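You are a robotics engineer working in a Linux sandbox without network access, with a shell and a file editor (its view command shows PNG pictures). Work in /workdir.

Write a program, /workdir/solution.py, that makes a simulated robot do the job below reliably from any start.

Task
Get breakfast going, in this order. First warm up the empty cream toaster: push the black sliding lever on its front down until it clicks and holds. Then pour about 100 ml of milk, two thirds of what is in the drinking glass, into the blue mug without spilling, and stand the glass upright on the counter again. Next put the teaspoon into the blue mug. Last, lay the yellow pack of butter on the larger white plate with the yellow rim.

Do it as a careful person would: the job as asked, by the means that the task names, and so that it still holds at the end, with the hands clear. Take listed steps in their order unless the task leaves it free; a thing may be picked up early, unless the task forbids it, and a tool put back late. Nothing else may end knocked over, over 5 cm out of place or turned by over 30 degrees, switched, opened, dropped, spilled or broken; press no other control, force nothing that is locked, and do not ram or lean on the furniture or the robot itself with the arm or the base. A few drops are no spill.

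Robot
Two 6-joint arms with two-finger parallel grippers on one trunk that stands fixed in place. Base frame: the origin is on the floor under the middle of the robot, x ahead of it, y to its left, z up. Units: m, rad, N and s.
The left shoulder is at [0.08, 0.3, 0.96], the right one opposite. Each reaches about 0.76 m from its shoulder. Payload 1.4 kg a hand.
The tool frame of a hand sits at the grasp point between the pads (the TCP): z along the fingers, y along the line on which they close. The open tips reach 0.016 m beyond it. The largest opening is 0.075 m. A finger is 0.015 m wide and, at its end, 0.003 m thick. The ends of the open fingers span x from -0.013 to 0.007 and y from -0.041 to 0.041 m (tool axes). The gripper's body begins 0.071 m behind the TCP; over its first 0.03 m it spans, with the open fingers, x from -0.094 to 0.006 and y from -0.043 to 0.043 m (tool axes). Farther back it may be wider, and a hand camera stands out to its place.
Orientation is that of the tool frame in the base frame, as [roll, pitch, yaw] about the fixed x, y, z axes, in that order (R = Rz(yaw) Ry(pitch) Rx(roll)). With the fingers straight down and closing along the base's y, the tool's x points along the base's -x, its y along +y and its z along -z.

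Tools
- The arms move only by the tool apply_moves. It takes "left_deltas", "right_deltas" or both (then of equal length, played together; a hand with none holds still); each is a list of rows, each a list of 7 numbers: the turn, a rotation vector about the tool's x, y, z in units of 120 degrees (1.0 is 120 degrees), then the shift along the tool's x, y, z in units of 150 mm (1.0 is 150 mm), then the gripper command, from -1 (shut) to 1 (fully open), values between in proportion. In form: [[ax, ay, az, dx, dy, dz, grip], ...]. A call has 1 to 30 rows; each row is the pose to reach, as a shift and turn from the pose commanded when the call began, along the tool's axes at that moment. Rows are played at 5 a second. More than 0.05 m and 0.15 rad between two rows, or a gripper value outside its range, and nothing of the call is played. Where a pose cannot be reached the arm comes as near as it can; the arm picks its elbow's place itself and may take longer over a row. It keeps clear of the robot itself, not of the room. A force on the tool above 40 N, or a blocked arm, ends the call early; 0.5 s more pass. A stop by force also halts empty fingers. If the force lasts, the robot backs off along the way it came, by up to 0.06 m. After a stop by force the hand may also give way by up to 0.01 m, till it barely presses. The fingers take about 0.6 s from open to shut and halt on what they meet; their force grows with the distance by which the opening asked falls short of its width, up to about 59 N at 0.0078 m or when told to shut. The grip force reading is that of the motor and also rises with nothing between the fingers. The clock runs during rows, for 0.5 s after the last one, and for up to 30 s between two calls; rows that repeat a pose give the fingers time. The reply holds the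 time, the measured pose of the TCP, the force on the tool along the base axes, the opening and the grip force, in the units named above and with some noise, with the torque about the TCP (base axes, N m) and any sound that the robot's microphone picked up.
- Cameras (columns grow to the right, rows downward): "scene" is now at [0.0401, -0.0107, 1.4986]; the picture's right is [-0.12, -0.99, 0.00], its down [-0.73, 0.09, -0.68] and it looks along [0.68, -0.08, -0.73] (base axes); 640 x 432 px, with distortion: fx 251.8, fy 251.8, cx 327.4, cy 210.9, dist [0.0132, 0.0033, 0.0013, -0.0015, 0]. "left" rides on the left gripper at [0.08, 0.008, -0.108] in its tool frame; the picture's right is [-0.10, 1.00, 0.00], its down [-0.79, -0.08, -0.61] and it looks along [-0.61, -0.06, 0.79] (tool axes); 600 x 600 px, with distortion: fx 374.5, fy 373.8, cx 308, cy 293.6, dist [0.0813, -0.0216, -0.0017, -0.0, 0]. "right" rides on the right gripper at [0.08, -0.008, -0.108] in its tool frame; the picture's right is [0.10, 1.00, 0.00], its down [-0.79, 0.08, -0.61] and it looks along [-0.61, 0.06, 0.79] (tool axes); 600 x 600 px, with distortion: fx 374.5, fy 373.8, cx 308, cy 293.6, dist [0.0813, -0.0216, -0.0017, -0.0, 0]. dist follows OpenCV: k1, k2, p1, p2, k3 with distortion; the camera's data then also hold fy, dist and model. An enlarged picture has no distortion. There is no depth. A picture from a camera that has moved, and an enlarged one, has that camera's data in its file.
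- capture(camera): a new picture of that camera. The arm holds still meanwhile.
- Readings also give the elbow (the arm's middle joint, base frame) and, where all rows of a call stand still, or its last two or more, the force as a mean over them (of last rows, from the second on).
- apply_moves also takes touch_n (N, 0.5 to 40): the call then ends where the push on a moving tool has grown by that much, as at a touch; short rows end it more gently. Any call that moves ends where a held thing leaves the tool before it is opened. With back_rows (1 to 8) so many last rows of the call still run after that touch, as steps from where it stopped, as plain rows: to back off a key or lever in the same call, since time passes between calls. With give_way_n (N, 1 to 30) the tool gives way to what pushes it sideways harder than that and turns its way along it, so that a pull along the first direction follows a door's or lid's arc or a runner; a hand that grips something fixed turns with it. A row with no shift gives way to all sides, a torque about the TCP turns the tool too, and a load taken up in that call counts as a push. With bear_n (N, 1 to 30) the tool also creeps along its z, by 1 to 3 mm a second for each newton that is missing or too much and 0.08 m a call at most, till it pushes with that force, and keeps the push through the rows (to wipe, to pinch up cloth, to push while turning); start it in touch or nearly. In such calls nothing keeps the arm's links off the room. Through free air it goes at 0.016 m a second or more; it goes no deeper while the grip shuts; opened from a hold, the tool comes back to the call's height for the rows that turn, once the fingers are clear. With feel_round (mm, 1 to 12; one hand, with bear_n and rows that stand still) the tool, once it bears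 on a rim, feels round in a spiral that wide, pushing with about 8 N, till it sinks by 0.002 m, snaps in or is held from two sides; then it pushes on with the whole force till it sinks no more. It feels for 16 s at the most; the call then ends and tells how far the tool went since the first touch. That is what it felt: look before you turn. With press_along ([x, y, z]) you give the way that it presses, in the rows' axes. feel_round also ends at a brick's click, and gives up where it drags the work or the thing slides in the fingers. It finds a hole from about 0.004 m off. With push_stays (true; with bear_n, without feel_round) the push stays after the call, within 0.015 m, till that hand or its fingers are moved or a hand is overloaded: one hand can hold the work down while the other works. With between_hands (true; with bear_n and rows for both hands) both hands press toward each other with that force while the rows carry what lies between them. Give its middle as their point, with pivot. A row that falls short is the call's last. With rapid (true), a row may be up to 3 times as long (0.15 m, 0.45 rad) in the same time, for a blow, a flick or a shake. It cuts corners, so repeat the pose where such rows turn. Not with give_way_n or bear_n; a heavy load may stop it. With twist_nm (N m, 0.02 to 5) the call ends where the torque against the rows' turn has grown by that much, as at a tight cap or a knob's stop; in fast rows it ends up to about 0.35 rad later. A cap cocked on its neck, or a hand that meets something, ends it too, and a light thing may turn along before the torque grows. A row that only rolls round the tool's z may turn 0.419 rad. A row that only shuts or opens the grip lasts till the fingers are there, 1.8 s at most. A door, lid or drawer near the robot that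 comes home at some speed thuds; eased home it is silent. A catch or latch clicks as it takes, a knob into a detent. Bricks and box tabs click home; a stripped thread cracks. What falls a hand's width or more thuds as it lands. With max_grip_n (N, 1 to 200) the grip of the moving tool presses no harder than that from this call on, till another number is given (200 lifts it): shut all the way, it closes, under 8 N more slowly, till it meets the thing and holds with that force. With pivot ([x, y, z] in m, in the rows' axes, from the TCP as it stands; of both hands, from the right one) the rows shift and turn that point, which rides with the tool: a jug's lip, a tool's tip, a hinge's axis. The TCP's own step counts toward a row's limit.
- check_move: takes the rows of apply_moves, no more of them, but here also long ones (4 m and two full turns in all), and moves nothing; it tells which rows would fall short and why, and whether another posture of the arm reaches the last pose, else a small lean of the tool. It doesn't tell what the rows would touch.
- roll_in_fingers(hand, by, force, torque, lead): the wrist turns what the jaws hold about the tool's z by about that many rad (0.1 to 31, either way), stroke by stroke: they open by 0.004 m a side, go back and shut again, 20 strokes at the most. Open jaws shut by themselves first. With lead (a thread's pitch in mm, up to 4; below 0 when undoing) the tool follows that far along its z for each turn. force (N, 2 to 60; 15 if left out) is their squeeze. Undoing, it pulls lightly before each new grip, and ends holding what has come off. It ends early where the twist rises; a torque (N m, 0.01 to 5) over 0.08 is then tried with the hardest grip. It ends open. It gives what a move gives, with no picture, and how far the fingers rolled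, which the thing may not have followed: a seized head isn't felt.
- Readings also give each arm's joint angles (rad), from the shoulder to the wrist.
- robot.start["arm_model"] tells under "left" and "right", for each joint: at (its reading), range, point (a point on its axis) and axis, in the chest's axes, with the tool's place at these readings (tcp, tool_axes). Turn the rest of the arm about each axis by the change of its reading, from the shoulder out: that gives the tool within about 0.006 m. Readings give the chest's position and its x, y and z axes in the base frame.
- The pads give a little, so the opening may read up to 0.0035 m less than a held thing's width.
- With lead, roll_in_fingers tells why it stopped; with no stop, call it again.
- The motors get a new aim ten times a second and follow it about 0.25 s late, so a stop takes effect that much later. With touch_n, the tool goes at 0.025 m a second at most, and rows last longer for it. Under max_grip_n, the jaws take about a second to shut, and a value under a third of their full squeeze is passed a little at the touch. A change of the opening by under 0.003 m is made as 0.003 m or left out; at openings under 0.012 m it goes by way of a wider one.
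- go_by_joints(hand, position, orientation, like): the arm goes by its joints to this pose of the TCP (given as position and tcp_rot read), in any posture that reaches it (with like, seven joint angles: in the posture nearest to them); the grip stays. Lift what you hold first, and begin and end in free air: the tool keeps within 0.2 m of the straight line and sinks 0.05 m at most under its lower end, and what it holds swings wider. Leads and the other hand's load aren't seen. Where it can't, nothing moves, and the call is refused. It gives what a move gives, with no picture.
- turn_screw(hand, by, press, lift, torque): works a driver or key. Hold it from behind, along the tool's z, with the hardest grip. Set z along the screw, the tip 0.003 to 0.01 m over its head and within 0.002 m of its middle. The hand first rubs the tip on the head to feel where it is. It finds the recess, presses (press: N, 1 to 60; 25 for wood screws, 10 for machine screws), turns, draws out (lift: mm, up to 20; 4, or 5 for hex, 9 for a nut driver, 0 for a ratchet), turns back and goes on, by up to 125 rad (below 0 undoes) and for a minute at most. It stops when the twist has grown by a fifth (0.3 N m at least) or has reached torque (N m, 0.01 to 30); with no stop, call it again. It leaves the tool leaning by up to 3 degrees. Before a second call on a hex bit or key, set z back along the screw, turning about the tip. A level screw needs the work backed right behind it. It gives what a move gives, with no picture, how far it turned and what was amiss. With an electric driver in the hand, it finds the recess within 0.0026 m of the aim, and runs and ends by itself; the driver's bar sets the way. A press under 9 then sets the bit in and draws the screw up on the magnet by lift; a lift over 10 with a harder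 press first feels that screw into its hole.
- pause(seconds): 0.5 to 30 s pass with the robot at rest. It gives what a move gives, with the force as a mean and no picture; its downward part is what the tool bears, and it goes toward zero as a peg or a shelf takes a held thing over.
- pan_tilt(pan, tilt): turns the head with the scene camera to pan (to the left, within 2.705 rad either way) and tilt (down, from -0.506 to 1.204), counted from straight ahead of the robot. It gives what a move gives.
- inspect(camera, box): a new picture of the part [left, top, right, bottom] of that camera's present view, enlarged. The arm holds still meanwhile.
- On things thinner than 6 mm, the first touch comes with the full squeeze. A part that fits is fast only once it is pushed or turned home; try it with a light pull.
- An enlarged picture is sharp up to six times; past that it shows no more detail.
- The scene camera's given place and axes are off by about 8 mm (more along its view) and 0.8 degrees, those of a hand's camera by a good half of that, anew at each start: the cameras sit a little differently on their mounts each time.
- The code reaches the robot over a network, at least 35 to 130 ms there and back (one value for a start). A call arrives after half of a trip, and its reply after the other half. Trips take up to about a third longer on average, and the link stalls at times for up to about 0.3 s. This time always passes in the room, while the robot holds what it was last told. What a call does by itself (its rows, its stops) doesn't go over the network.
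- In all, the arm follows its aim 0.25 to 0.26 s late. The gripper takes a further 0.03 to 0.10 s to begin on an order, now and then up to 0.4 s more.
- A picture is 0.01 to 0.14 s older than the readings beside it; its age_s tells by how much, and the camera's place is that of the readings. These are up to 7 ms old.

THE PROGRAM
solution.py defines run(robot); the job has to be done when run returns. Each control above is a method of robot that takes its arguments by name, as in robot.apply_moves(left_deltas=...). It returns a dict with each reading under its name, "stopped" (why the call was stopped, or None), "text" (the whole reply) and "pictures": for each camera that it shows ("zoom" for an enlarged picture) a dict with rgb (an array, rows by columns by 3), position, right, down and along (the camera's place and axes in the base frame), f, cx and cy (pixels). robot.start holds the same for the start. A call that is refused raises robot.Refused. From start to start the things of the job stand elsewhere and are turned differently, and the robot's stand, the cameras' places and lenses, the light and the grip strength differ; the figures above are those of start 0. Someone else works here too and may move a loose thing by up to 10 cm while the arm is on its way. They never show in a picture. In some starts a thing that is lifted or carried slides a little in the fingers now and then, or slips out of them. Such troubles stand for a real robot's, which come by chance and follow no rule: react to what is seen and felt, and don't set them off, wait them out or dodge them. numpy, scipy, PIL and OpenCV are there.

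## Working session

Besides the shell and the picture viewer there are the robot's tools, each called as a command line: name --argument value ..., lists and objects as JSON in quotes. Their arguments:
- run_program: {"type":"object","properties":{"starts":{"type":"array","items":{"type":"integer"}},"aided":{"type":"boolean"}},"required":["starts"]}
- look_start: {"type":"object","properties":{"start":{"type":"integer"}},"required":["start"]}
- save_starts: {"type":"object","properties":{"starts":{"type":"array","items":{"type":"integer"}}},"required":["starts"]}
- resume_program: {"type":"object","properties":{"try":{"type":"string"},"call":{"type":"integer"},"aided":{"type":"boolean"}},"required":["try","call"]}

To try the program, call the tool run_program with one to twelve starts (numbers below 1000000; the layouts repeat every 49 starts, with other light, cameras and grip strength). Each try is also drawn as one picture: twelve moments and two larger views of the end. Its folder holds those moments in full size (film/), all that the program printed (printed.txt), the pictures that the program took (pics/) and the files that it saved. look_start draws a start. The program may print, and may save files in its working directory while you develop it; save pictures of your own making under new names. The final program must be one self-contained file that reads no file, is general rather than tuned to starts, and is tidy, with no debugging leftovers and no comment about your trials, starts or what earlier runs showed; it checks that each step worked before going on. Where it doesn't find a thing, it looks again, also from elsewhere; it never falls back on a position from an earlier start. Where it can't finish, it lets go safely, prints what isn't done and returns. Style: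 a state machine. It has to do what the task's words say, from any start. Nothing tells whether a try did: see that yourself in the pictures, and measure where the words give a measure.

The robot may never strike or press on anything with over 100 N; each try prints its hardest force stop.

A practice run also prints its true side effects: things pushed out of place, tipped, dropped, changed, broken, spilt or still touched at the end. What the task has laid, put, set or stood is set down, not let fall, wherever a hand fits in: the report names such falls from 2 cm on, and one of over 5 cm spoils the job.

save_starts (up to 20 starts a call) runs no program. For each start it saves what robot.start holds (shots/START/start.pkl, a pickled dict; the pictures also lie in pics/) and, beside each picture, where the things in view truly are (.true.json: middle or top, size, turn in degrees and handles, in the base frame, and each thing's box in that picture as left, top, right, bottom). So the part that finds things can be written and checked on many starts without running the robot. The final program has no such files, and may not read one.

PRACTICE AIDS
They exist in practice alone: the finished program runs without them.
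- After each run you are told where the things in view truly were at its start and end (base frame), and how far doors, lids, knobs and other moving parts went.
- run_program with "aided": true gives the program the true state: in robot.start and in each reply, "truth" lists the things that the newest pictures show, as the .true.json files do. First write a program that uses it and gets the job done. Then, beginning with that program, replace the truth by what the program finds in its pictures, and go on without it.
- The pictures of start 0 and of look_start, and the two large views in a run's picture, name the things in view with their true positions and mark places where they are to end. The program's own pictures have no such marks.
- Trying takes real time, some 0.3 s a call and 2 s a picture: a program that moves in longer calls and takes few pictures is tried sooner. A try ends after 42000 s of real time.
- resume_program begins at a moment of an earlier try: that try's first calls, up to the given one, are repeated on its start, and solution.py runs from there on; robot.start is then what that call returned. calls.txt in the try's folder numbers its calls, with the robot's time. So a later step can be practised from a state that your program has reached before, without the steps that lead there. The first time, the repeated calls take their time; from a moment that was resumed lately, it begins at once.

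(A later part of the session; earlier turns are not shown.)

```bash
mkdir -p /workdir/dev; cd /workdir; cat > dev/kin.py <<'E'
import numpy as np, cv2
from scipy.spatial.transform import Rotation as Rot

def unit(v):
    v = np.asarray(v, float)
    return v / np.linalg.norm(v)

def rotv(v):
    return Rot.from_rotvec(np.asarray(v, float)).as_matrix()

def logr(R):
    return Rot.from_matrix(R).as_rotvec()

def pose(p, R):
    T = np.eye(4); T[:3, :3] = R; T[:3, 3] = p
    return T

def tool_axes(azimuth, dip, roll=0.0):
    """fingers point toward azimuth, dip below the horizontal; camera on the lower side at roll 0"""
    z = np.array([np.cos(azimuth) * np.cos(dip), np.sin(azimuth) * np.cos(dip), -np.sin(dip)])
    y = np.array([-np.sin(azimuth), np.cos(azimuth), 0.0])
    return np.column_stack([np.cross(y, z), y, z]) @ rotv([0, 0, roll])

def read_pose(r, side):
    return pose(r[side + '_position'], Rot.from_euler('xyz', r[side + '_tcp_rot']).as_matrix())
E
cat > solution.py <<'E'
import numpy as np, cv2, pickle, time
from scipy.spatial.transform import Rotation as Rot
E
cat dev/kin.py >> solution.py
cat >> solution.py <<'E'

def rows_to(T0, T1, grip, step=0.03, ang=0.1):
    d = np.linalg.inv(T0) @ T1
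    w = logr(d[:3, :3]); s = d[:3, 3]
    n = int(max(1, np.ceil(np.linalg.norm(s) / step), np.ceil(np.linalg.norm(w) / ang)))
    return [list(w * k / n / np.radians(120)) + list(s * k / n / 0.15) + [grip] for k in range(1, n + 1)]

def proj(c, p):
    d = np.asarray(p) - c['position']
    z = d @ c['along']
    return c['cx'] + c['f'] * (d @ c['right']) / z, c['cy'] + c['f'] * (d @ c['down']) / z

def run(robot):
    r = robot.start
    print([k for k in dir(robot) if not k.startswith('_')])
    log = []
    def go(side, T, grip=1):
        nonlocal r
        r = robot.apply_moves(**{side + '_deltas': rows_to(read_pose(r, side), T, grip)})
        M = read_pose(r, side)
        print(side, 'err', (M[:3, 3] - T[:3, 3]).round(4), np.degrees(logr(M[:3, :3] @ T[:3, :3].T)).round(1), list(r.get('pictures', {})), r['time_s'])
    go('left', pose([0.33, 0.33, 0.95], tool_axes(0, np.pi / 2)))
    print(r['text']); print(r.keys())
    go('right', pose([0.33, -0.33, 0.95], tool_axes(0, np.pi / 2)))
    go('left', pose([0.25, 0.55, 1.0], tool_axes(0.9, 1.3)))
    go('right', pose([0.25, -0.55, 1.0], tool_axes(-0.9, 1.3)))
    r = robot.capture(camera='scene')
    print(r['text']); print(r.keys()); print(r.get('truth'))
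    c = r['pictures']['scene']
    for name, p, w in [('glass', [0.578, -0.21, 0.945], 0.09), ('mug', [0.569, -0.354, 0.93], 0.09), ('spoon', [0.533, 0.185, 0.897], 0.1), ('butter', [0.531, 0.314, 0.91], 0.1), ('toaster', [0.66, 0.186, 1.0], 0.14)]:
        u, v = proj(c, p); h = 53
        z = robot.inspect(camera='scene', box=[int(u - h), int(v - h * 0.675), int(u + h), int(v + h * 0.675)])
        print(name, {k: (v if k != 'rgb' else v.shape) for k, v in z['pictures']['zoom'].items()}, z['time_s'] if 'time_s' in z else z.keys())
    go('right', pose([0.40, -0.25, 1.1], tool_axes(0.1, 1.3)))
    go('right', pose([0.47, -0.22, 1.08], tool_axes(0.15, 1.2)))
    z = robot.capture(camera='right'); log.append(z)
    go('right', pose([0.45, -0.22, 1.0], tool_axes(0.15, 0.9)))
    z = robot.capture(camera='right'); log.append(z)
    go('left', pose([0.40, 0.25, 1.05], tool_axes(-0.1, 1.3)))
    go('left', pose([0.5, 0.22, 1.02], tool_axes(-0.15, 1.1)))
    z = robot.capture(camera='left'); log.append(z)
    go('left', pose([0.56, 0.19, 1.08], tool_axes(0.0, 0.8)))
    z = robot.capture(camera='left'); log.append(z)
    go('left', pose([0.56, 0.19, 1.08], tool_axes(0.0, 0.8)), -1)
    z = robot.capture(camera='left'); log.append(z)
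    z = robot.capture(camera='scene'); log.append(z)
    print(robot.check_move(left_deltas=[[0, 0, 0, 0, 0, 3, 1]])['text'])
    pickle.dump(log, open('log.pkl', 'wb'))
E
```

```text
(no output)
```

run_program --starts '[0]' --aided true

```text
start 0: the program crashed; ended at 8 s after 10 calls; force stops 0; side effects: none; picture: runs/003_start0/film.png
truly, at the start (base frame, m): toaster lever middle [0.761, 0.198, 1.016], slid to -0.0 (shut 0.0, open 0.076); drinking glass middle [0.578, -0.21, 0.945], turned -104.0 degrees; enamel mug middle [0.569, -0.354, 0.93], turned -106.0 degrees; breakfast counter top [0.77, -1.25, 0.89], turned -90.0 degrees; teaspoon middle [0.533, 0.185, 0.897], turned -124.0 degrees; butter pack middle [0.531, 0.314, 0.91], turned 20.0 degrees; plate middle [0.58, -0.02, 0.899], turned 0.0 degrees; toaster browning dial middle [0.655, 0.157, 0.928], turned to 100.0 degrees (shut 0.0, open 250.0); kettle switch middle [0.707, -0.163, 0.928], turned to 0.0 degrees (shut 0.0, open 14.0); tea drawer middle [0.681, -0.435, 0.724], slid to 0.0 (shut 0.0, open 0.359); enamel mug middle [0.543, -0.624, 0.93], turned 160.0 degrees; cutlery drawer middle [0.681, 0.108, 0.724], slid to 0.0 (shut 0.0, open 0.359); coffee jug middle [0.742, -0.497, 0.996], turned 176.0 degrees; toaster middle [0.792, 0.201, 0.985], turned -84.0 degrees; kettle middle [0.807, -0.163, 1.004], turned -104.0 degrees; kettle base middle [0.814, -0.133, 0.901], turned -104.0 degrees
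truly, at the end (base frame, m): toaster lever middle [0.761, 0.198, 1.016], slid to -0.0 (shut 0.0, open 0.076); drinking glass middle [0.578, -0.21, 0.945], turned -104.0 degrees; enamel mug middle [0.569, -0.354, 0.93], turned -106.0 degrees; breakfast counter top [0.77, -1.25, 0.89], turned -90.0 degrees; teaspoon middle [0.533, 0.185, 0.897], turned -124.0 degrees; butter pack middle [0.531, 0.314, 0.91], turned 20.0 degrees; plate middle [0.58, -0.02, 0.899], turned 0.0 degrees; enamel mug middle [0.543, -0.624, 0.93], turned 160.0 degrees; coffee machine switch middle [0.681, -0.551, 0.908], turned to -7.0 degrees (shut -7.0, open 7.0); slice of bread middle [0.53, -0.881, 0.897]
truly, parts that move: toaster lever slides from 0 (shut) to 76 (open) mm: -0 at the start, -0 to -0 on the way, -0 at the end; toaster browning dial turns from 0 (shut) to 250 (open) degrees: 100 at the start, 100 to 100 on the way, 100 at the end; kettle switch turns from 0 (shut) to 14 (open) degrees: 0 at the start, 0 to 0 on the way, 0 at the end; tea drawer slides from 0 (shut) to 359 (open) mm: 0 at the start, 0 to 0 on the way, 0 at the end; cutlery drawer slides from 0 (shut) to 359 (open) mm: 0 at the start, 0 to 0 on the way, 0 at the end; coffee machine switch turns from -7 (shut) to 7 (open) degrees: -7 at the start, -7 to -7 on the way, -7 at the end
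array([ 0.6764, -0.0835, -0.7318]), 'f': 1520.3, 'cx': 68.8, 'cy': 280.5, 'age_s': 0.048, 'rgb': (435, 640, 3)} dict_keys(['stopped', 'text', '6.04 times; it has an f, cx and cy of its own', 'truth', 'pictures'])
mug {'position': array([ 0.0401, -0.0107,  1.4986]), 'right': array([-0.1225, -0.9925,  0.    ]), 'down': array([-0.7263,  0.0896, -0.6815]), 'along': array([ 0.6764, -0.0835, -0.7318]), 'f': 1521.8, 'cx': -202.6, 'cy': 271.3, 'age_s': 0.038, 'rgb': (435, 640, 3)} dict_keys(['stopped', 'text', '6.04 times; it has an f, cx and cy of its own', 'truth', 'pictures'])
spoon {'position': array([ 0.0401, -0.0107,  1.4986]), 'right': array([-0.1225, -0.9925,  0.    ]), 'down': array([-0.7263,  0.0896, -0.6815]), 'along': array([ 0.6764, -0.0835, -0.7318]), 'f': 1532.1, 'cx': 836.3, 'cy': 80.6, 'age_s': 0.018, 'rgb': (435, 640, 3)} dict_keys(['stopped', 'text', '6.08 times; it has an f, cx and cy of its own', 'truth', 'pictures'])
butter {'position': array([ 0.0401, -0.0107,  1.4986]), 'right': array([-0.1225, -0.9925,  0.    ]), 'down': array([-0.7263,  0.0896, -0.6815]), 'along': array([ 0.6764, -0.0835, -0.7318]), 'f': 1545.1, 'cx': 1119.0, 'cy': 67.6, 'age_s': 0.041, 'rgb': (435, 640, 3)} dict_keys(['stopped', 'text', '6.14 times; it has an f, cx and cy of its own', 'truth', 'pictures'])
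toaster {'position': array([ 0.0401, -0.0107,  1.4986]), 'right': array([-0.1225, -0.9925,  0.    ]), 'down': array([-0.7263,  0.0896, -0.6815]), 'along': array([ 0.6764, -0.0835, -0.7318]), 'f': 1523.4, 'cx': 857.7, 'cy': 404.2, 'age_s': 0.021, 'rgb': (435, 640, 3)} dict_keys(['stopped', 'text', '6.05 times; it has an f, cx and cy of its own', 'truth', 'pictures'])
Traceback (most recent call last):
  File "solution.py", line 61, in run
    go('right', pose([0.40, -0.25, 1.1], tool_axes(0.1, 1.3)))
    ~~^^^^^^^^^^^^^^^^^^^^^^^^^^^^^^^^^^^^^^^^^^^^^^^^^^^^^^^^
  File "solution.py", line 46, in go
    r = robot.apply_moves(**{side + '_deltas': rows_to(read_pose(r, side), T, grip)})
                                                       ~~~~~~~~~^^^^^^^^^
  File "solution.py", line 27, in read_pose
    return pose(r[side + '_position'], Rot.from_euler('xyz', r[side + '_tcp_rot']).as_matrix())
                ~^^^^^^^^^^^^^^^^^^^^
KeyError: 'right_position'
```

```bash
cd /workdir; ls -R runs/003_start0 | head -50; cut -c1-400 runs/003_start0/printed.txt | head -60; cat runs/003_start0/calls.txt | cut -c1-200
```

```text
runs/003_start0:
calls.txt
film
film.png
pics
printed.txt
solution.py

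runs/003_start0/film:
00_0s.png
01_0s.png
02_5s.png
03_5s.png
04_5s.png
05_5s.png
06_8s.png
07_8s.png
08_8s.png
09_8s.png
10_8s.png
11_8s.png

runs/003_start0/pics:
000_left.json
000_left.png
000_right.json
000_right.png
000_scene.json
000_scene.png
006_scene.json
006_scene.png
007_zoom.json
007_zoom.png
008_zoom.json
008_zoom.png
009_zoom.json
009_zoom.png
010_zoom.json
010_zoom.png
011_zoom.json
011_zoom.png
['Refused', 'start']
left err [ 0.005   0.0008 -0.0002] [ 0.3 -0.1 -0. ] [] 1.4
time_s: 1.4
left_position: [0.335, 0.3308, 0.9498]
left_tcp_rot: [3.136, 0.002, 3.141]
left_contact_force: [5.0, -1.8, 1.9]
left_moment: [0.04, -0.05, 0.06]
left_opening: 0.075
left_grip_force: 0.2
left_joint angles: [-0.094, 0.188, 0.0, 1.738, 1.211, 1.576, -0.094]
left_elbow: [0.1289, 0.3059, 1.2188]
right_position: [0.3972, -0.2995, 0.8853]
right_tcp_rot: [-3.135, 0.003, -3.131]
right_contact_force: [0.1, 0.0, -0.5]
right_moment: [0.0, -0.01, -0.01]
right_opening: 0.075
right_grip_force: 0.0
right_joint angles: [0.005, 0.464, 0.0, 1.628, 1.045, 1.578, -0.005]
right_elbow: [0.1979, -0.2991, 1.196]
left joints allow a turn about the tool's z of: [1.92, -2.269]
chest position: [-0.0001, -0.0, 0.9599]
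chest axes: [[1.0, 0.0, 0.0], [0.0, 1.0, 0.0], [0.0, 0.0, 1.0]]
head pan, tilt: [-0.122, 0.82]
dict_keys(['stopped', 'text', 'time_s', 'left_position', 'left_tcp_rot', 'left_contact_force', 'left_moment', 'left_opening', 'left_grip_force', 'left_joint angles', 'left_elbow', 'right_position', 'right_tcp_rot', 'right_contact_force', 'right_moment', 'right_opening', 'right_grip_force', 'right_joint angles', 'right_elbow', "left joints allow a turn about the tool's z of", 'chest position', 'che
right err [ 0.0027 -0.0007 -0.0014] [-0.2 -0.1 -0.1] [] 2.8
left err [-0.0084 -0.0031 -0.0013] [-0.4  0.5 -0.5] [] 5.3
right err [-0.004   0.0041  0.001 ] [0.2 0.6 0.7] [] 7.9
taken
dict_keys(['stopped', 'text', 'taken', 'truth', 'pictures'])
[{'name': 'toaster lever', 'centre': [0.761, 0.198, 1.016], 'handles': [[0.643, 0.186, 1.053]], 'moves': 'slides', 'axis': [0.0, 0.0, -1.0], 'now': -0.0, 'shut_open': [0.0, 0.076]}, {'name': 'drinking glass', 'centre': [0.578, -0.21, 0.945], 'size': [0.072, 0.068, 0.11], 'yaw': -104.0, 'tilt': 0, 'foot_top_z': [0.89, 1.0]}, {'name': 'enamel mug', 'centre': [0.569, -0.354, 0.93], 'size': [0.121, 0.
glass {'position': array([ 0.0401, -0.0107,  1.4986]), 'right': array([-0.1225, -0.9925,  0.    ]), 'down': array([-0.7263,  0.0896, -0.6815]), 'along': array([ 0.6764, -0.0835, -0.7318]), 'f': 1520.3, 'cx': 68.8, 'cy': 280.5, 'age_s': 0.048, 'rgb': (435, 640, 3)} dict_keys(['stopped', 'text', '6.04 times; it has an f, cx and cy of its own', 'truth', 'pictures'])
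mug {'position': array([ 0.0401, -0.0107,  1.4986]), 'right': array([-0.1225, -0.9925,  0.    ]), 'down': array([-0.7263,  0.0896, -0.6815]), 'along': array([ 0.6764, -0.0835, -0.7318]), 'f': 1521.8, 'cx': -202.6, 'cy': 271.3, 'age_s': 0.038, 'rgb': (435, 640, 3)} dict_keys(['stopped', 'text', '6.04 times; it has an f, cx and cy of its own', 'truth', 'pictures'])
spoon {'position': array([ 0.0401, -0.0107,  1.4986]), 'right': array([-0.1225, -0.9925,  0.    ]), 'down': array([-0.7263,  0.0896, -0.6815]), 'along': array([ 0.6764, -0.0835, -0.7318]), 'f': 1532.1, 'cx': 836.3, 'cy': 80.6, 'age_s': 0.018, 'rgb': (435, 640, 3)} dict_keys(['stopped', 'text', '6.08 times; it has an f, cx and cy of its own', 'truth', 'pictures'])
butter {'position': array([ 0.0401, -0.0107,  1.4986]), 'right': array([-0.1225, -0.9925,  0.    ]), 'down': array([-0.7263,  0.0896, -0.6815]), 'along': array([ 0.6764, -0.0835, -0.7318]), 'f': 1545.1, 'cx': 1119.0, 'cy': 67.6, 'age_s': 0.041, 'rgb': (435, 640, 3)} dict_keys(['stopped', 'text', '6.14 times; it has an f, cx and cy of its own', 'truth', 'pictures'])
toaster {'position': array([ 0.0401, -0.0107,  1.4986]), 'right': array([-0.1225, -0.9925,  0.    ]), 'down': array([-0.7263,  0.0896, -0.6815]), 'along': array([ 0.6764, -0.0835, -0.7318]), 'f': 1523.4, 'cx': 857.7, 'cy': 404.2, 'age_s': 0.021, 'rgb': (435, 640, 3)} dict_keys(['stopped', 'text', '6.05 times; it has an f, cx and cy of its own', 'truth', 'pictures'])
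Traceback (most recent call last):
  File "solution.py", line 61, in run
    go('right', pose([0.40, -0.25, 1.1], tool_axes(0.1, 1.3)))
    ~~^^^^^^^^^^^^^^^^^^^^^^^^^^^^^^^^^^^^^^^^^^^^^^^^^^^^^^^^
  File "solution.py", line 46, in go
    r = robot.apply_moves(**{side + '_deltas': rows_to(read_pose(r, side), T, grip)})
                                                       ~~~~~~~~~^^^^^^^^^
  File "solution.py", line 27, in read_pose
    return pose(r[side + '_position'], Rot.from_euler('xyz', r[side + '_tcp_rot']).as_matrix())
                ~^^^^^^^^^^^^^^^^^^^^
KeyError: 'right_position'
1 1.4 s apply_moves
2 2.8 s apply_moves
3 5.3 s apply_moves
4 7.9 s apply_moves
5 8.0 s capture
6 8.1 s inspect
7 8.2 s inspect
8 8.2 s inspect
9 8.3 s inspect
10 8.4 s inspect
```

```bash
cd /workdir; cat > dev/tile.py <<'E'
"""tile.py out.png cols scale files..."""
import sys, cv2, numpy as np, os
def tile(out, cols, scale, files, labels=None):
    ims = [cv2.imread(f) if isinstance(f, str) else f for f in files]
    ims = [cv2.resize(i, None, fx=scale, fy=scale, interpolation=cv2.INTER_AREA if scale < 1 else cv2.INTER_CUBIC) for i in ims]
    H = max(i.shape[0] for i in ims); W = max(i.shape[1] for i in ims)
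    rows = -(-len(ims) // cols)
    M = np.zeros((rows * H, cols * W, 3), np.uint8)
    for k, i in enumerate(ims):
        if i.ndim == 2: i = cv2.cvtColor(i, cv2.COLOR_GRAY2BGR)
        lab = labels[k] if labels else (os.path.basename(files[k])[:-4] if isinstance(files[k], str) else str(k))
        i = i.copy(); cv2.putText(i, lab, (3, 13), 0, 0.45, (0, 0, 0), 3); cv2.putText(i, lab, (3, 13), 0, 0.45, (0, 255, 255), 1)
        M[k // cols * H:k // cols * H + i.shape[0], k % cols * W:k % cols * W + i.shape[1]] = i
    cv2.imwrite(out, M)
if __name__ == '__main__':
    tile(sys.argv[1], int(sys.argv[2]), float(sys.argv[3]), sys.argv[4:])
E
python3 dev/tile.py /tmp/a.png 3 1 runs/003_start0/pics/00[6-9]*.png runs/003_start0/pics/01*.png
sed -i "s/    r = robot.capture(camera='scene')/    z = robot.capture(camera='scene')/; s/    print(r\['text'\]); print(r.keys()); print(r.get('truth'))//; s/c = r\['pictures'\]\['scene'\]/c = z['pictures']['scene']/; s/    print(r\['text'\]); print(r.keys())//" solution.py
python3 - <<'E'
s=open('/workdir/solution.py').read()
a=s.index("    for name, p, w in"); b=s.index("    go('right', pose([0.40, -0.25")
open('/workdir/solution.py','w').write(s[:a]+s[b:])
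E
```

```text
(no output)
```

View /tmp/a.png

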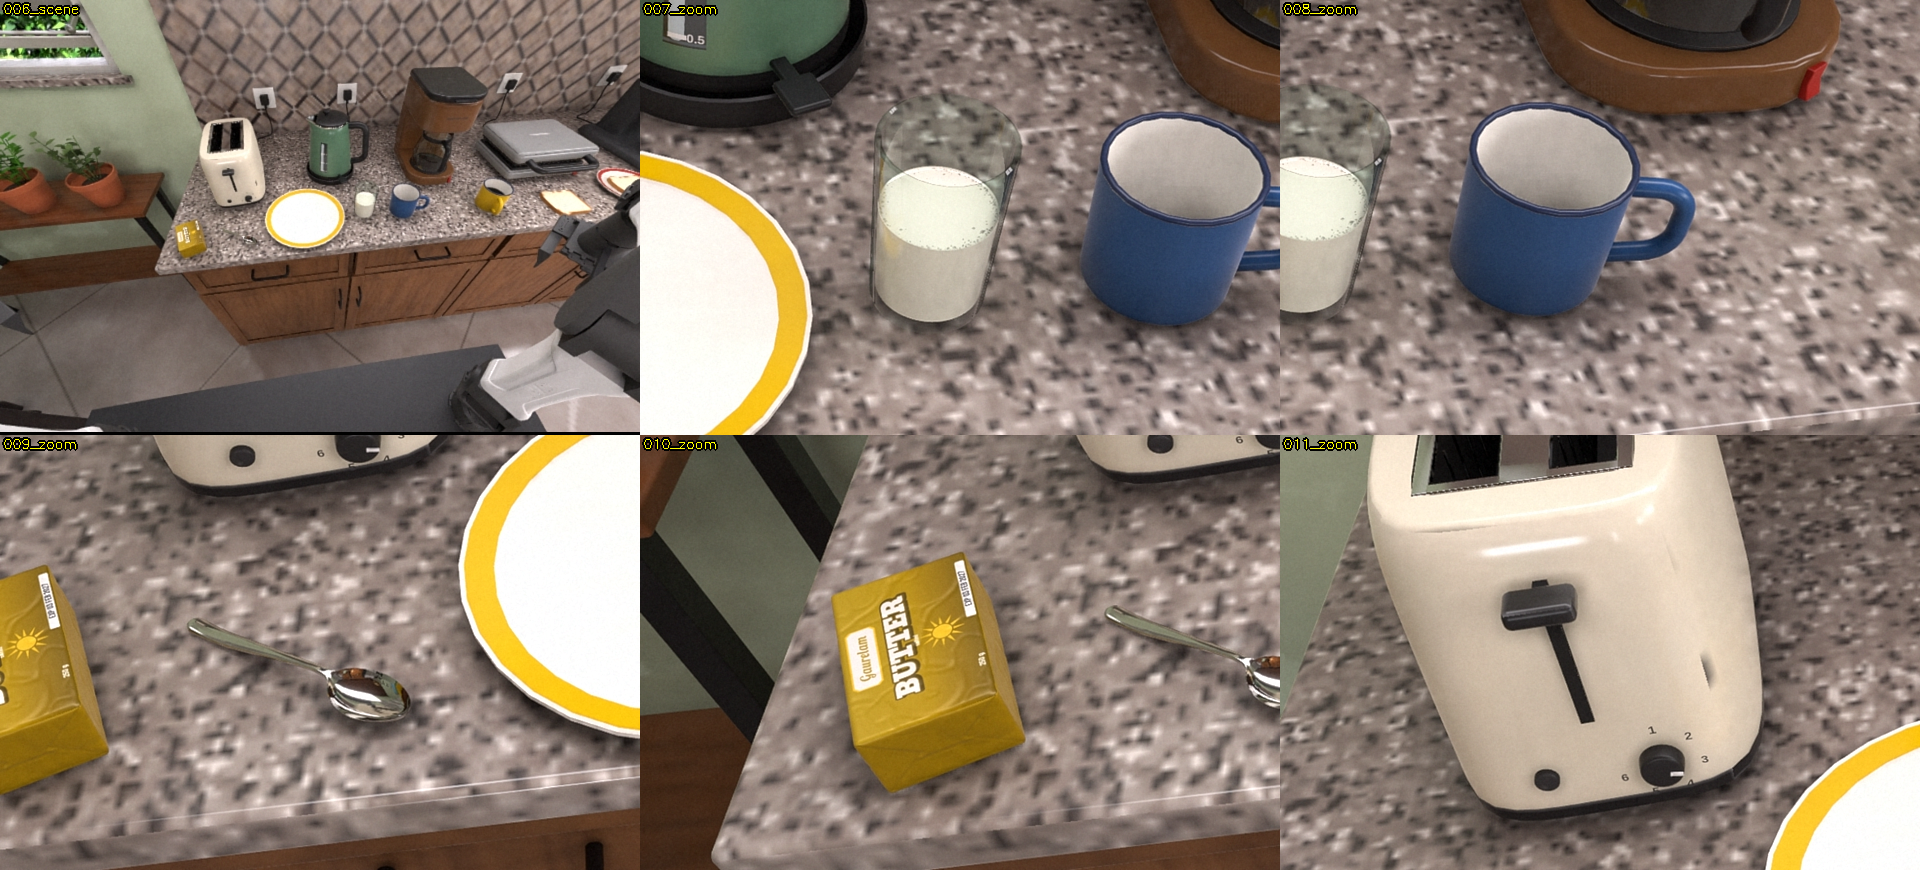

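run_program --starts '[0]' --aided true

```text
start 0: the program ran to its end; ended at 21 s after 19 calls; force stops 0; side effects: none; picture: runs/004_start0/film.png
truly, at the start (base frame, m): toaster lever middle [0.761, 0.198, 1.016], slid to -0.0 (shut 0.0, open 0.076); drinking glass middle [0.578, -0.21, 0.945], turned -104.0 degrees; enamel mug middle [0.569, -0.354, 0.93], turned -106.0 degrees; breakfast counter top [0.77, -1.25, 0.89], turned -90.0 degrees; teaspoon middle [0.533, 0.185, 0.897], turned -124.0 degrees; butter pack middle [0.531, 0.314, 0.91], turned 20.0 degrees; plate middle [0.58, -0.02, 0.899], turned 0.0 degrees; toaster browning dial middle [0.655, 0.157, 0.928], turned to 100.0 degrees (shut 0.0, open 250.0); kettle switch middle [0.707, -0.163, 0.928], turned to 0.0 degrees (shut 0.0, open 14.0); tea drawer middle [0.681, -0.435, 0.724], slid to 0.0 (shut 0.0, open 0.359); enamel mug middle [0.543, -0.624, 0.93], turned 160.0 degrees; cutlery drawer middle [0.681, 0.108, 0.724], slid to 0.0 (shut 0.0, open 0.359); coffee jug middle [0.742, -0.497, 0.996], turned 176.0 degrees; toaster middle [0.792, 0.201, 0.985], turned -84.0 degrees; kettle middle [0.807, -0.163, 1.004], turned -104.0 degrees; kettle base middle [0.814, -0.133, 0.901], turned -104.0 degrees
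truly, at the end (base frame, m): toaster lever middle [0.761, 0.198, 1.016], slid to -0.0 (shut 0.0, open 0.076); drinking glass middle [0.578, -0.21, 0.945], turned -104.0 degrees; enamel mug middle [0.569, -0.354, 0.93], turned -106.0 degrees; breakfast counter top [0.77, -1.25, 0.89], turned -90.0 degrees; teaspoon middle [0.533, 0.185, 0.897], turned -124.0 degrees; butter pack middle [0.531, 0.314, 0.91], turned 20.0 degrees; plate middle [0.58, -0.02, 0.899], turned 0.0 degrees; toaster cancel button middle [0.653, 0.217, 0.928], slid to -0.0 (shut 0.0, open 0.002); toaster browning dial middle [0.655, 0.157, 0.928], turned to 100.0 degrees (shut 0.0, open 250.0); toaster middle [0.792, 0.201, 0.985], turned -84.0 degrees; kettle switch middle [0.707, -0.163, 0.928], turned to 0.0 degrees (shut 0.0, open 14.0); kettle middle [0.807, -0.163, 1.004], turned -104.0 degrees; cutlery drawer middle [0.681, 0.108, 0.724], slid to 0.0 (shut 0.0, open 0.359); kettle lid middle [0.814, -0.136, 1.105], turned to -0.0 degrees (shut 0.0, open 82.0); kettle base middle [0.814, -0.133, 0.901], turned -104.0 degrees; coffee jug middle [0.742, -0.497, 0.996], turned 176.0 degrees
truly, parts that move: toaster lever slides from 0 (shut) to 76 (open) mm: -0 at the start, -0 to -0 on the way, -0 at the end; toaster browning dial turns from 0 (shut) to 250 (open) degrees: 100 at the start, 100 to 100 on the way, 100 at the end; kettle switch turns from 0 (shut) to 14 (open) degrees: 0 at the start, 0 to 0 on the way, 0 at the end; tea drawer slides from 0 (shut) to 359 (open) mm: 0 at the start, 0 to 0 on the way, 0 at the end; cutlery drawer slides from 0 (shut) to 359 (open) mm: 0 at the start, 0 to 0 on the way, 0 at the end; kettle lid turns from 0 (shut) to 82 (open) degrees: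 -0 at the start, -0 to -0 on the way, -0 at the end; toaster cancel button slides from 0 (shut) to 2 (open) mm: -0 at the start, -0 to -0 on the way, -0 at the end
['Refused', 'start']
left err [ 0.005   0.0008 -0.0002] [ 0.3 -0.1 -0. ] [] 1.4
right err [ 0.0027 -0.0007 -0.0014] [-0.2 -0.1 -0.1] [] 2.8
left err [-0.0084 -0.0031 -0.0013] [-0.4  0.5 -0.5] [] 5.3
right err [-0.004   0.0041  0.001 ] [0.2 0.6 0.7] [] 7.9
right err [-0.0112 -0.0293 -0.0092] [ 0.3 -1.  -5.3] [] 11.0
right err [-0.0009 -0.0011  0.0019] [ 0.2  0.1 -0.4] [] 12.4
right err [ 0.003  -0.0004 -0.0035] [-0.2  0.5  0.1] [] 13.9
left err [0.0052 0.0032 0.0018] [-0.3 -0.7  1.1] [] 17.0
left err [-0.0038  0.0032  0.002 ] [-0.   0.5 -0.1] [] 18.4
left err [ 0.0012 -0.0032 -0.0019] [-0.1  0.1 -0.8] [] 19.8
left err [ 0.0018 -0.0014 -0.001 ] [ 0.1 -0.2  0.1] [] 21.2
left hand would fall short: row 1 (row 1: the arm is stretched; short by 0.278 m and 0.0 rad; no clear posture reaches the last pose from here)
```

```bash
cd /workdir; ls runs/004_start0 runs/004_start0/pics; python3 - <<'E'
import pickle,cv2,numpy as np,sys
sys.path.insert(0,'dev')
from tile import tile
L=pickle.load(open('runs/004_start0/log.pkl','rb'))
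ims=[]
for z in L:
    for n,c in z['pictures'].items():
        im=c['rgb'][:,:,::-1].copy()
        K=np.array([[c['f'],0,c['cx']],[0,c['fy'],c['cy']],[0,0,1]]);R=np.array([c['right'],c['down'],c['along']])
        for t in z['truth']:
            pts=[]
            if 'handles' in t: pts+=t['handles']
            if 'foot_top_z' in t and t['name'] in('drinking glass','plate','butter pack','teaspoon'): pts+=[t['centre'][:2]+[h] for h in t['foot_top_z']]
            for p in pts:
                q=R@(np.array(p)-c['position'])
                if q[2]<0.01: continue
                uv=cv2.projectPoints(q[None],np.zeros(3),np.zeros(3),K,np.array(c['dist']))[0].ravel()
                if np.abs(uv).max()<3000: cv2.drawMarker(im,tuple(int(x) for x in uv),(255,0,255),0,12,1)
        ims.append(im)
tile('/tmp/a.png',3,1,ims)
E
```

```text
runs/004_start0:
calls.txt
film
film.png
log.pkl
pics
printed.txt
solution.py

runs/004_start0/pics:
000_left.json
000_left.png
000_right.json
000_right.png
000_scene.json
000_scene.png
006_scene.json
006_scene.png
009_right.json
009_right.png
012_right.json
012_right.png
015_left.json
015_left.png
018_left.json
018_left.png
020_left.json
020_left.png
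021_scene.json
021_scene.png
```

View /tmp/a.png

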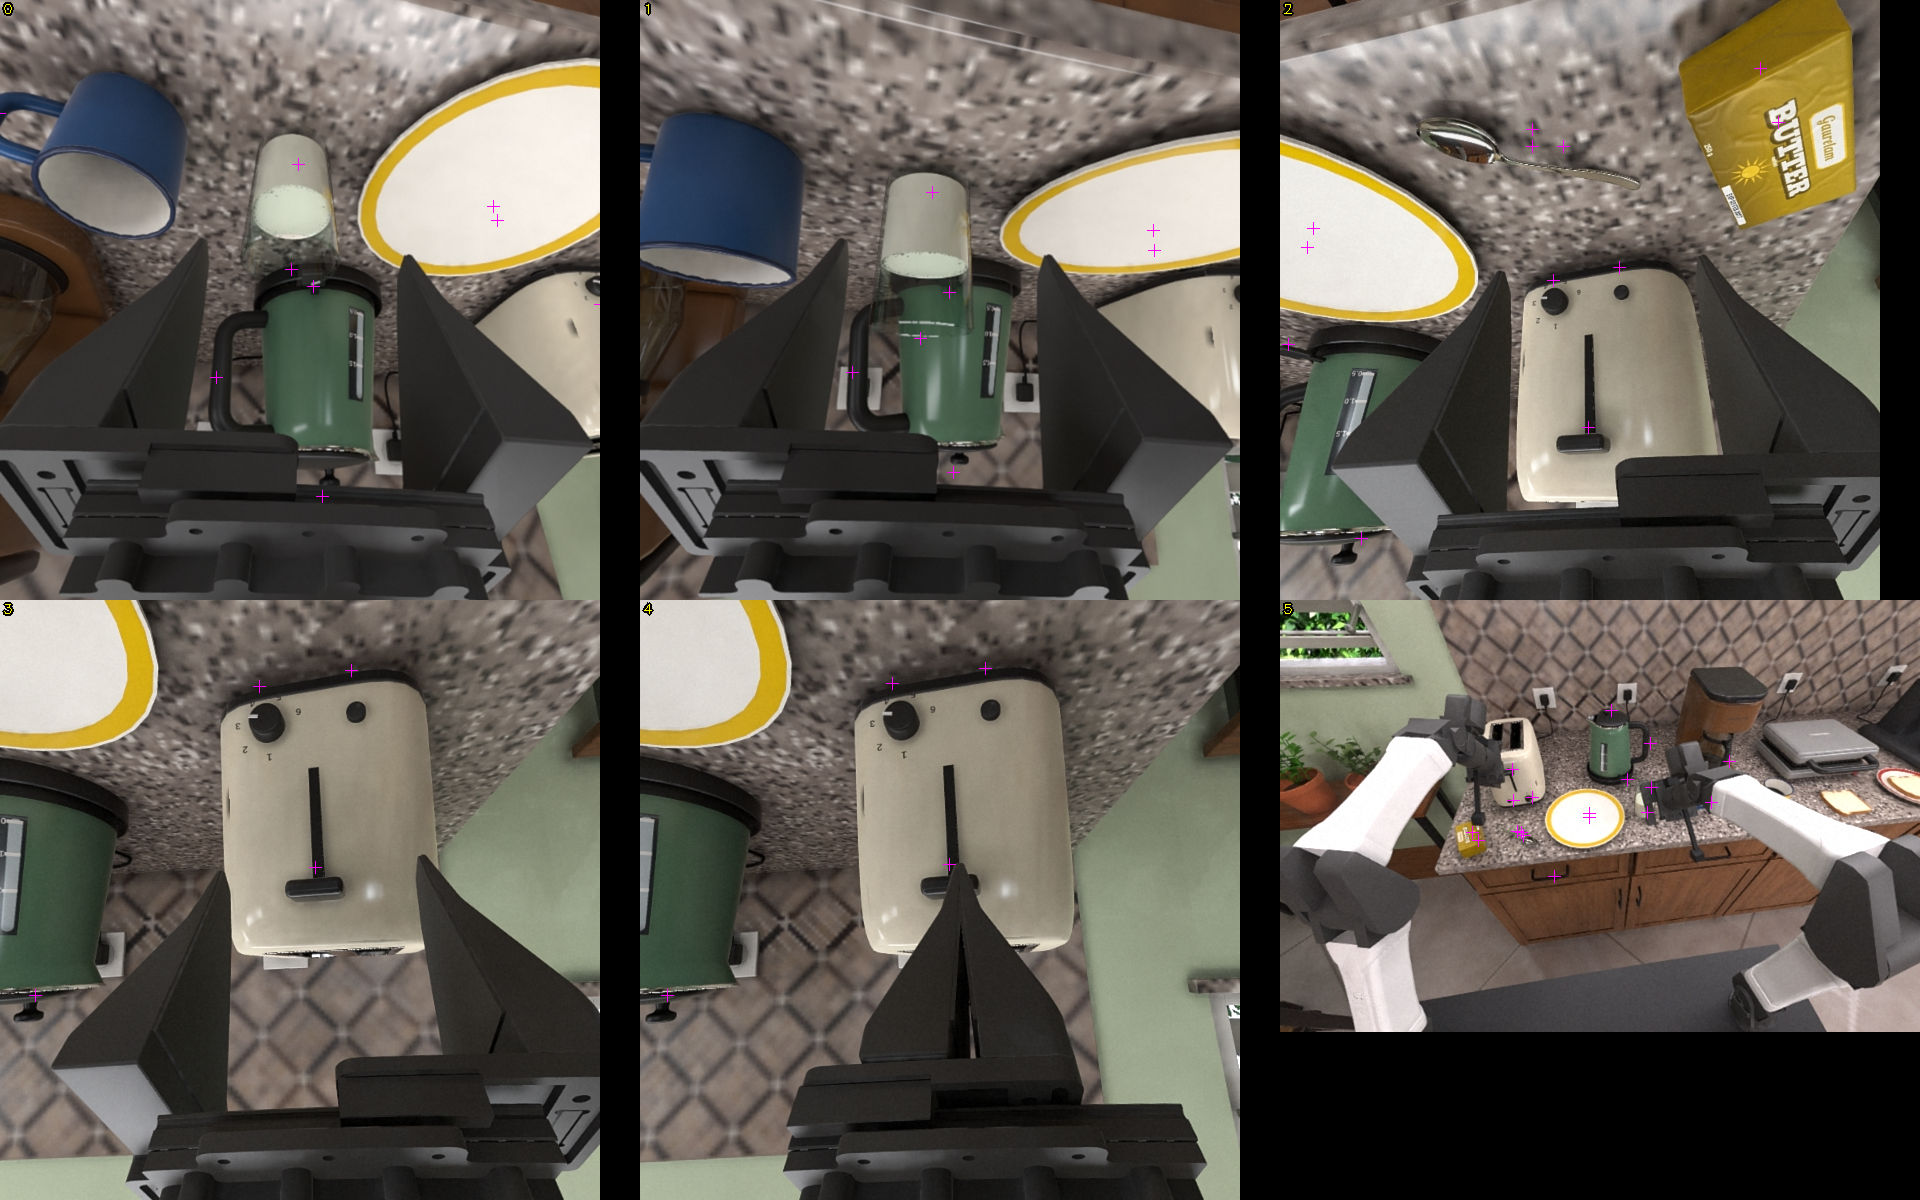

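```bash
cd /workdir; cat > dev/head.py <<'E'
import numpy as np, cv2, pickle, time
from scipy.spatial.transform import Rotation as Rot
E
cat dev/kin.py >> dev/head.py
cat >> dev/head.py <<'E'

def rows_to(T0, T1, grip, step=0.03, ang=0.1):
    d = np.linalg.inv(T0) @ T1
    w = logr(d[:3, :3]); s = d[:3, 3]
    n = int(max(1, np.ceil(np.linalg.norm(s) / step), np.ceil(np.linalg.norm(w) / ang)))
    return [list(w * k / n / np.radians(120)) + list(s * k / n / 0.15) + [grip] for k in range(1, n + 1)]

def proj(c, p):
    d = np.asarray(p) - c['position']
    z = d @ c['along']
    return c['cx'] + c['f'] * (d @ c['right']) / z, c['cy'] + c['f'] * (d @ c['down']) / z

class X:
    def __init__(s, robot):
        s.robot = robot; s.r = robot.start; s.log = []; s.scene = robot.start['pictures']['scene']
    def go(s, side, T, grip=1, **kw):
        s.r = s.robot.apply_moves(**{side + '_deltas': rows_to(read_pose(s.r, side), T, grip)}, **kw)
    def cap(s, cam, tag=''):
        z = s.robot.capture(camera=cam)
        s.log.append((tag, cam, z['pictures'][cam], z.get('truth'), {k: v for k, v in s.r.items() if k not in ('pictures', 'truth')}))
        if cam == 'scene': s.scene = z['pictures'][cam]
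    def zoom(s, p, times, tag=''):
        u, v = proj(s.scene, p); w = 320 / times; h = 216 / times
        u = np.clip(u, w, 640 - w); v = np.clip(v, h, 432 - h)
        z = s.robot.inspect(camera='scene', box=[int(u - w), int(v - h), int(u + w), int(v + h)])
        s.log.append((tag, 'zoom', z['pictures']['zoom'], z.get('truth'), {k: v for k, v in s.r.items() if k not in ('pictures', 'truth')}))
    def save(s):
        pickle.dump(s.log, open('log.pkl', 'wb'))
E
cat dev/head.py > solution.py; cat >> solution.py <<'E'
def run(robot):
    x = X(robot)
    x.go('left', pose([0.33, 0.33, 0.95], tool_axes(0, np.pi / 2)))
    x.go('right', pose([0.33, -0.33, 0.95], tool_axes(0, np.pi / 2)))
    x.go('left', pose([0.25, 0.55, 1.0], tool_axes(0.9, 1.3)))
    x.go('right', pose([0.36, -0.2, 1.1], tool_axes(0.6, 0.7)))
    for roll, grip in ((0, 1), (np.pi / 2, 1), (np.pi / 2, -1), (-np.pi / 2, 1)):
        T = pose([0.42, 0.05, 1.12], tool_axes(1.4, 0.0, 0)) 
        # tool y or x along the line of sight
        T = T @ pose([0, 0, 0], rotv([0, 0, roll / 2 if roll else -0.8]))
        if roll < 0: T = pose([0.40, -0.05, 1.14], tool_axes(0.3, -0.6, 0))
        x.go('right', T, grip); x.go('right', T, grip)
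        x.zoom(T[:3, 3] - 0.1 * T[:3, 2], 2.0, 'hand')
    x.save()
E
```

```text
(no output)
```

run_program --starts '[1]'

```text
start 1: the program ran to its end; ended at 25 s after 16 calls; force stops 0; side effects: none; picture: runs/005_start1/film.png
truly, at the start (base frame, m): toaster lever middle [0.761, 0.198, 1.016], slid to -0.0 (shut 0.0, open 0.076); drinking glass middle [0.551, -0.245, 0.945], turned 123.0 degrees; enamel mug middle [0.552, -0.449, 0.93], turned -116.0 degrees; breakfast counter top [0.77, -1.25, 0.89], turned -90.0 degrees; teaspoon middle [0.509, 0.184, 0.897], turned 38.0 degrees; butter pack middle [0.506, 0.334, 0.91], turned 30.0 degrees; plate middle [0.58, -0.02, 0.899], turned 0.0 degrees; kettle switch middle [0.707, -0.163, 0.928], turned to 0.0 degrees (shut 0.0, open 14.0); tea drawer middle [0.681, -0.435, 0.724], slid to 0.0 (shut 0.0, open 0.359); enamel mug middle [0.543, -0.624, 0.93], turned 160.0 degrees; toaster browning dial middle [0.655, 0.157, 0.928], turned to 100.0 degrees (shut 0.0, open 250.0); coffee jug middle [0.742, -0.497, 0.996], turned 176.0 degrees; kettle middle [0.807, -0.163, 1.004], turned -104.0 degrees; kettle base middle [0.814, -0.133, 0.901], turned -104.0 degrees
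truly, at the end (base frame, m): toaster lever middle [0.761, 0.198, 1.016], slid to -0.0 (shut 0.0, open 0.076); drinking glass middle [0.551, -0.245, 0.945], turned 123.0 degrees; enamel mug middle [0.552, -0.449, 0.93], turned -116.0 degrees; breakfast counter top [0.77, -1.25, 0.89], turned -90.0 degrees; teaspoon middle [0.509, 0.184, 0.897], turned 38.0 degrees; butter pack middle [0.506, 0.334, 0.91], turned 30.0 degrees; plate middle [0.58, -0.02, 0.899], turned 0.0 degrees; toaster browning dial middle [0.655, 0.157, 0.928], turned to 100.0 degrees (shut 0.0, open 250.0); kettle switch middle [0.707, -0.163, 0.928], turned to 0.0 degrees (shut 0.0, open 14.0); toaster cancel button middle [0.653, 0.217, 0.928], slid to -0.0 (shut 0.0, open 0.002); kettle lid middle [0.814, -0.136, 1.105], turned to -0.0 degrees (shut 0.0, open 82.0)
truly, parts that move: toaster lever slides from 0 (shut) to 76 (open) mm: -0 at the start, -0 to -0 on the way, -0 at the end; kettle switch turns from 0 (shut) to 14 (open) degrees: 0 at the start, 0 to 0 on the way, 0 at the end; tea drawer slides from 0 (shut) to 359 (open) mm: 0 at the start, 0 to 0 on the way, 0 at the end; toaster browning dial turns from 0 (shut) to 250 (open) degrees: 100 at the start, 100 to 100 on the way, 100 at the end; kettle lid turns from 0 (shut) to 82 (open) degrees: -0 at the start, -0 to -0 on the way, -0 at the end; toaster cancel button slides from 0 (shut) to 2 (open) mm: -0 at the start, -0 to -0 on the way, -0 at the end
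```

```bash
cd /workdir; python3 - <<'E'
import pickle,cv2,numpy as np,sys
sys.path.insert(0,'dev')
from tile import tile
from head import *
L=pickle.load(open('runs/005_start1/log.pkl','rb'))
ims=[]
for tag,cam,c,tr,r in L:
    im=c['rgb'][:,:,::-1].copy(); im=cv2.resize(im,None,fx=1.5,fy=1.5,interpolation=cv2.INTER_CUBIC)
    T=read_pose(r,'right'); print(r['right_joint angles'])
    def P(p): 
        u,v=proj(c,T[:3,:3]@np.array(p)+T[:3,3]); return int(u*1.5),int(v*1.5)
    for z in (0,-0.05,-0.1,-0.15,-0.2):
        cv2.line(im,P([-0.1,0,z]),P([0.1,0,z]),(0,0,255),1); cv2.line(im,P([-0.044,-0.1,z]),P([-0.044,0.1,z]),(0,255,0),1)
        for s in(-0.1,-0.05,0,0.05,0.1):
            cv2.circle(im,P([s,0,z]),2,(0,0,255),-1);cv2.circle(im,P([-0.044,s,z]),2,(0,255,0),-1)
    cv2.circle(im,P([0.08,-0.008,-0.108]),4,(255,0,255),-1)
    ims.append(im)
tile('/tmp/a.png',2,1,ims)
E
```

```text
[0.569, 0.086, 0.0, 2.019, -0.534, 0.73, -0.799]
[0.463, 0.258, 0.0, 1.803, -0.496, 0.632, 0.784]
[0.463, 0.258, 0.0, 1.808, -0.504, 0.634, 0.787]
[0.801, -0.002, 0.0, 2.538, -1.529, 1.937, -0.19]
```

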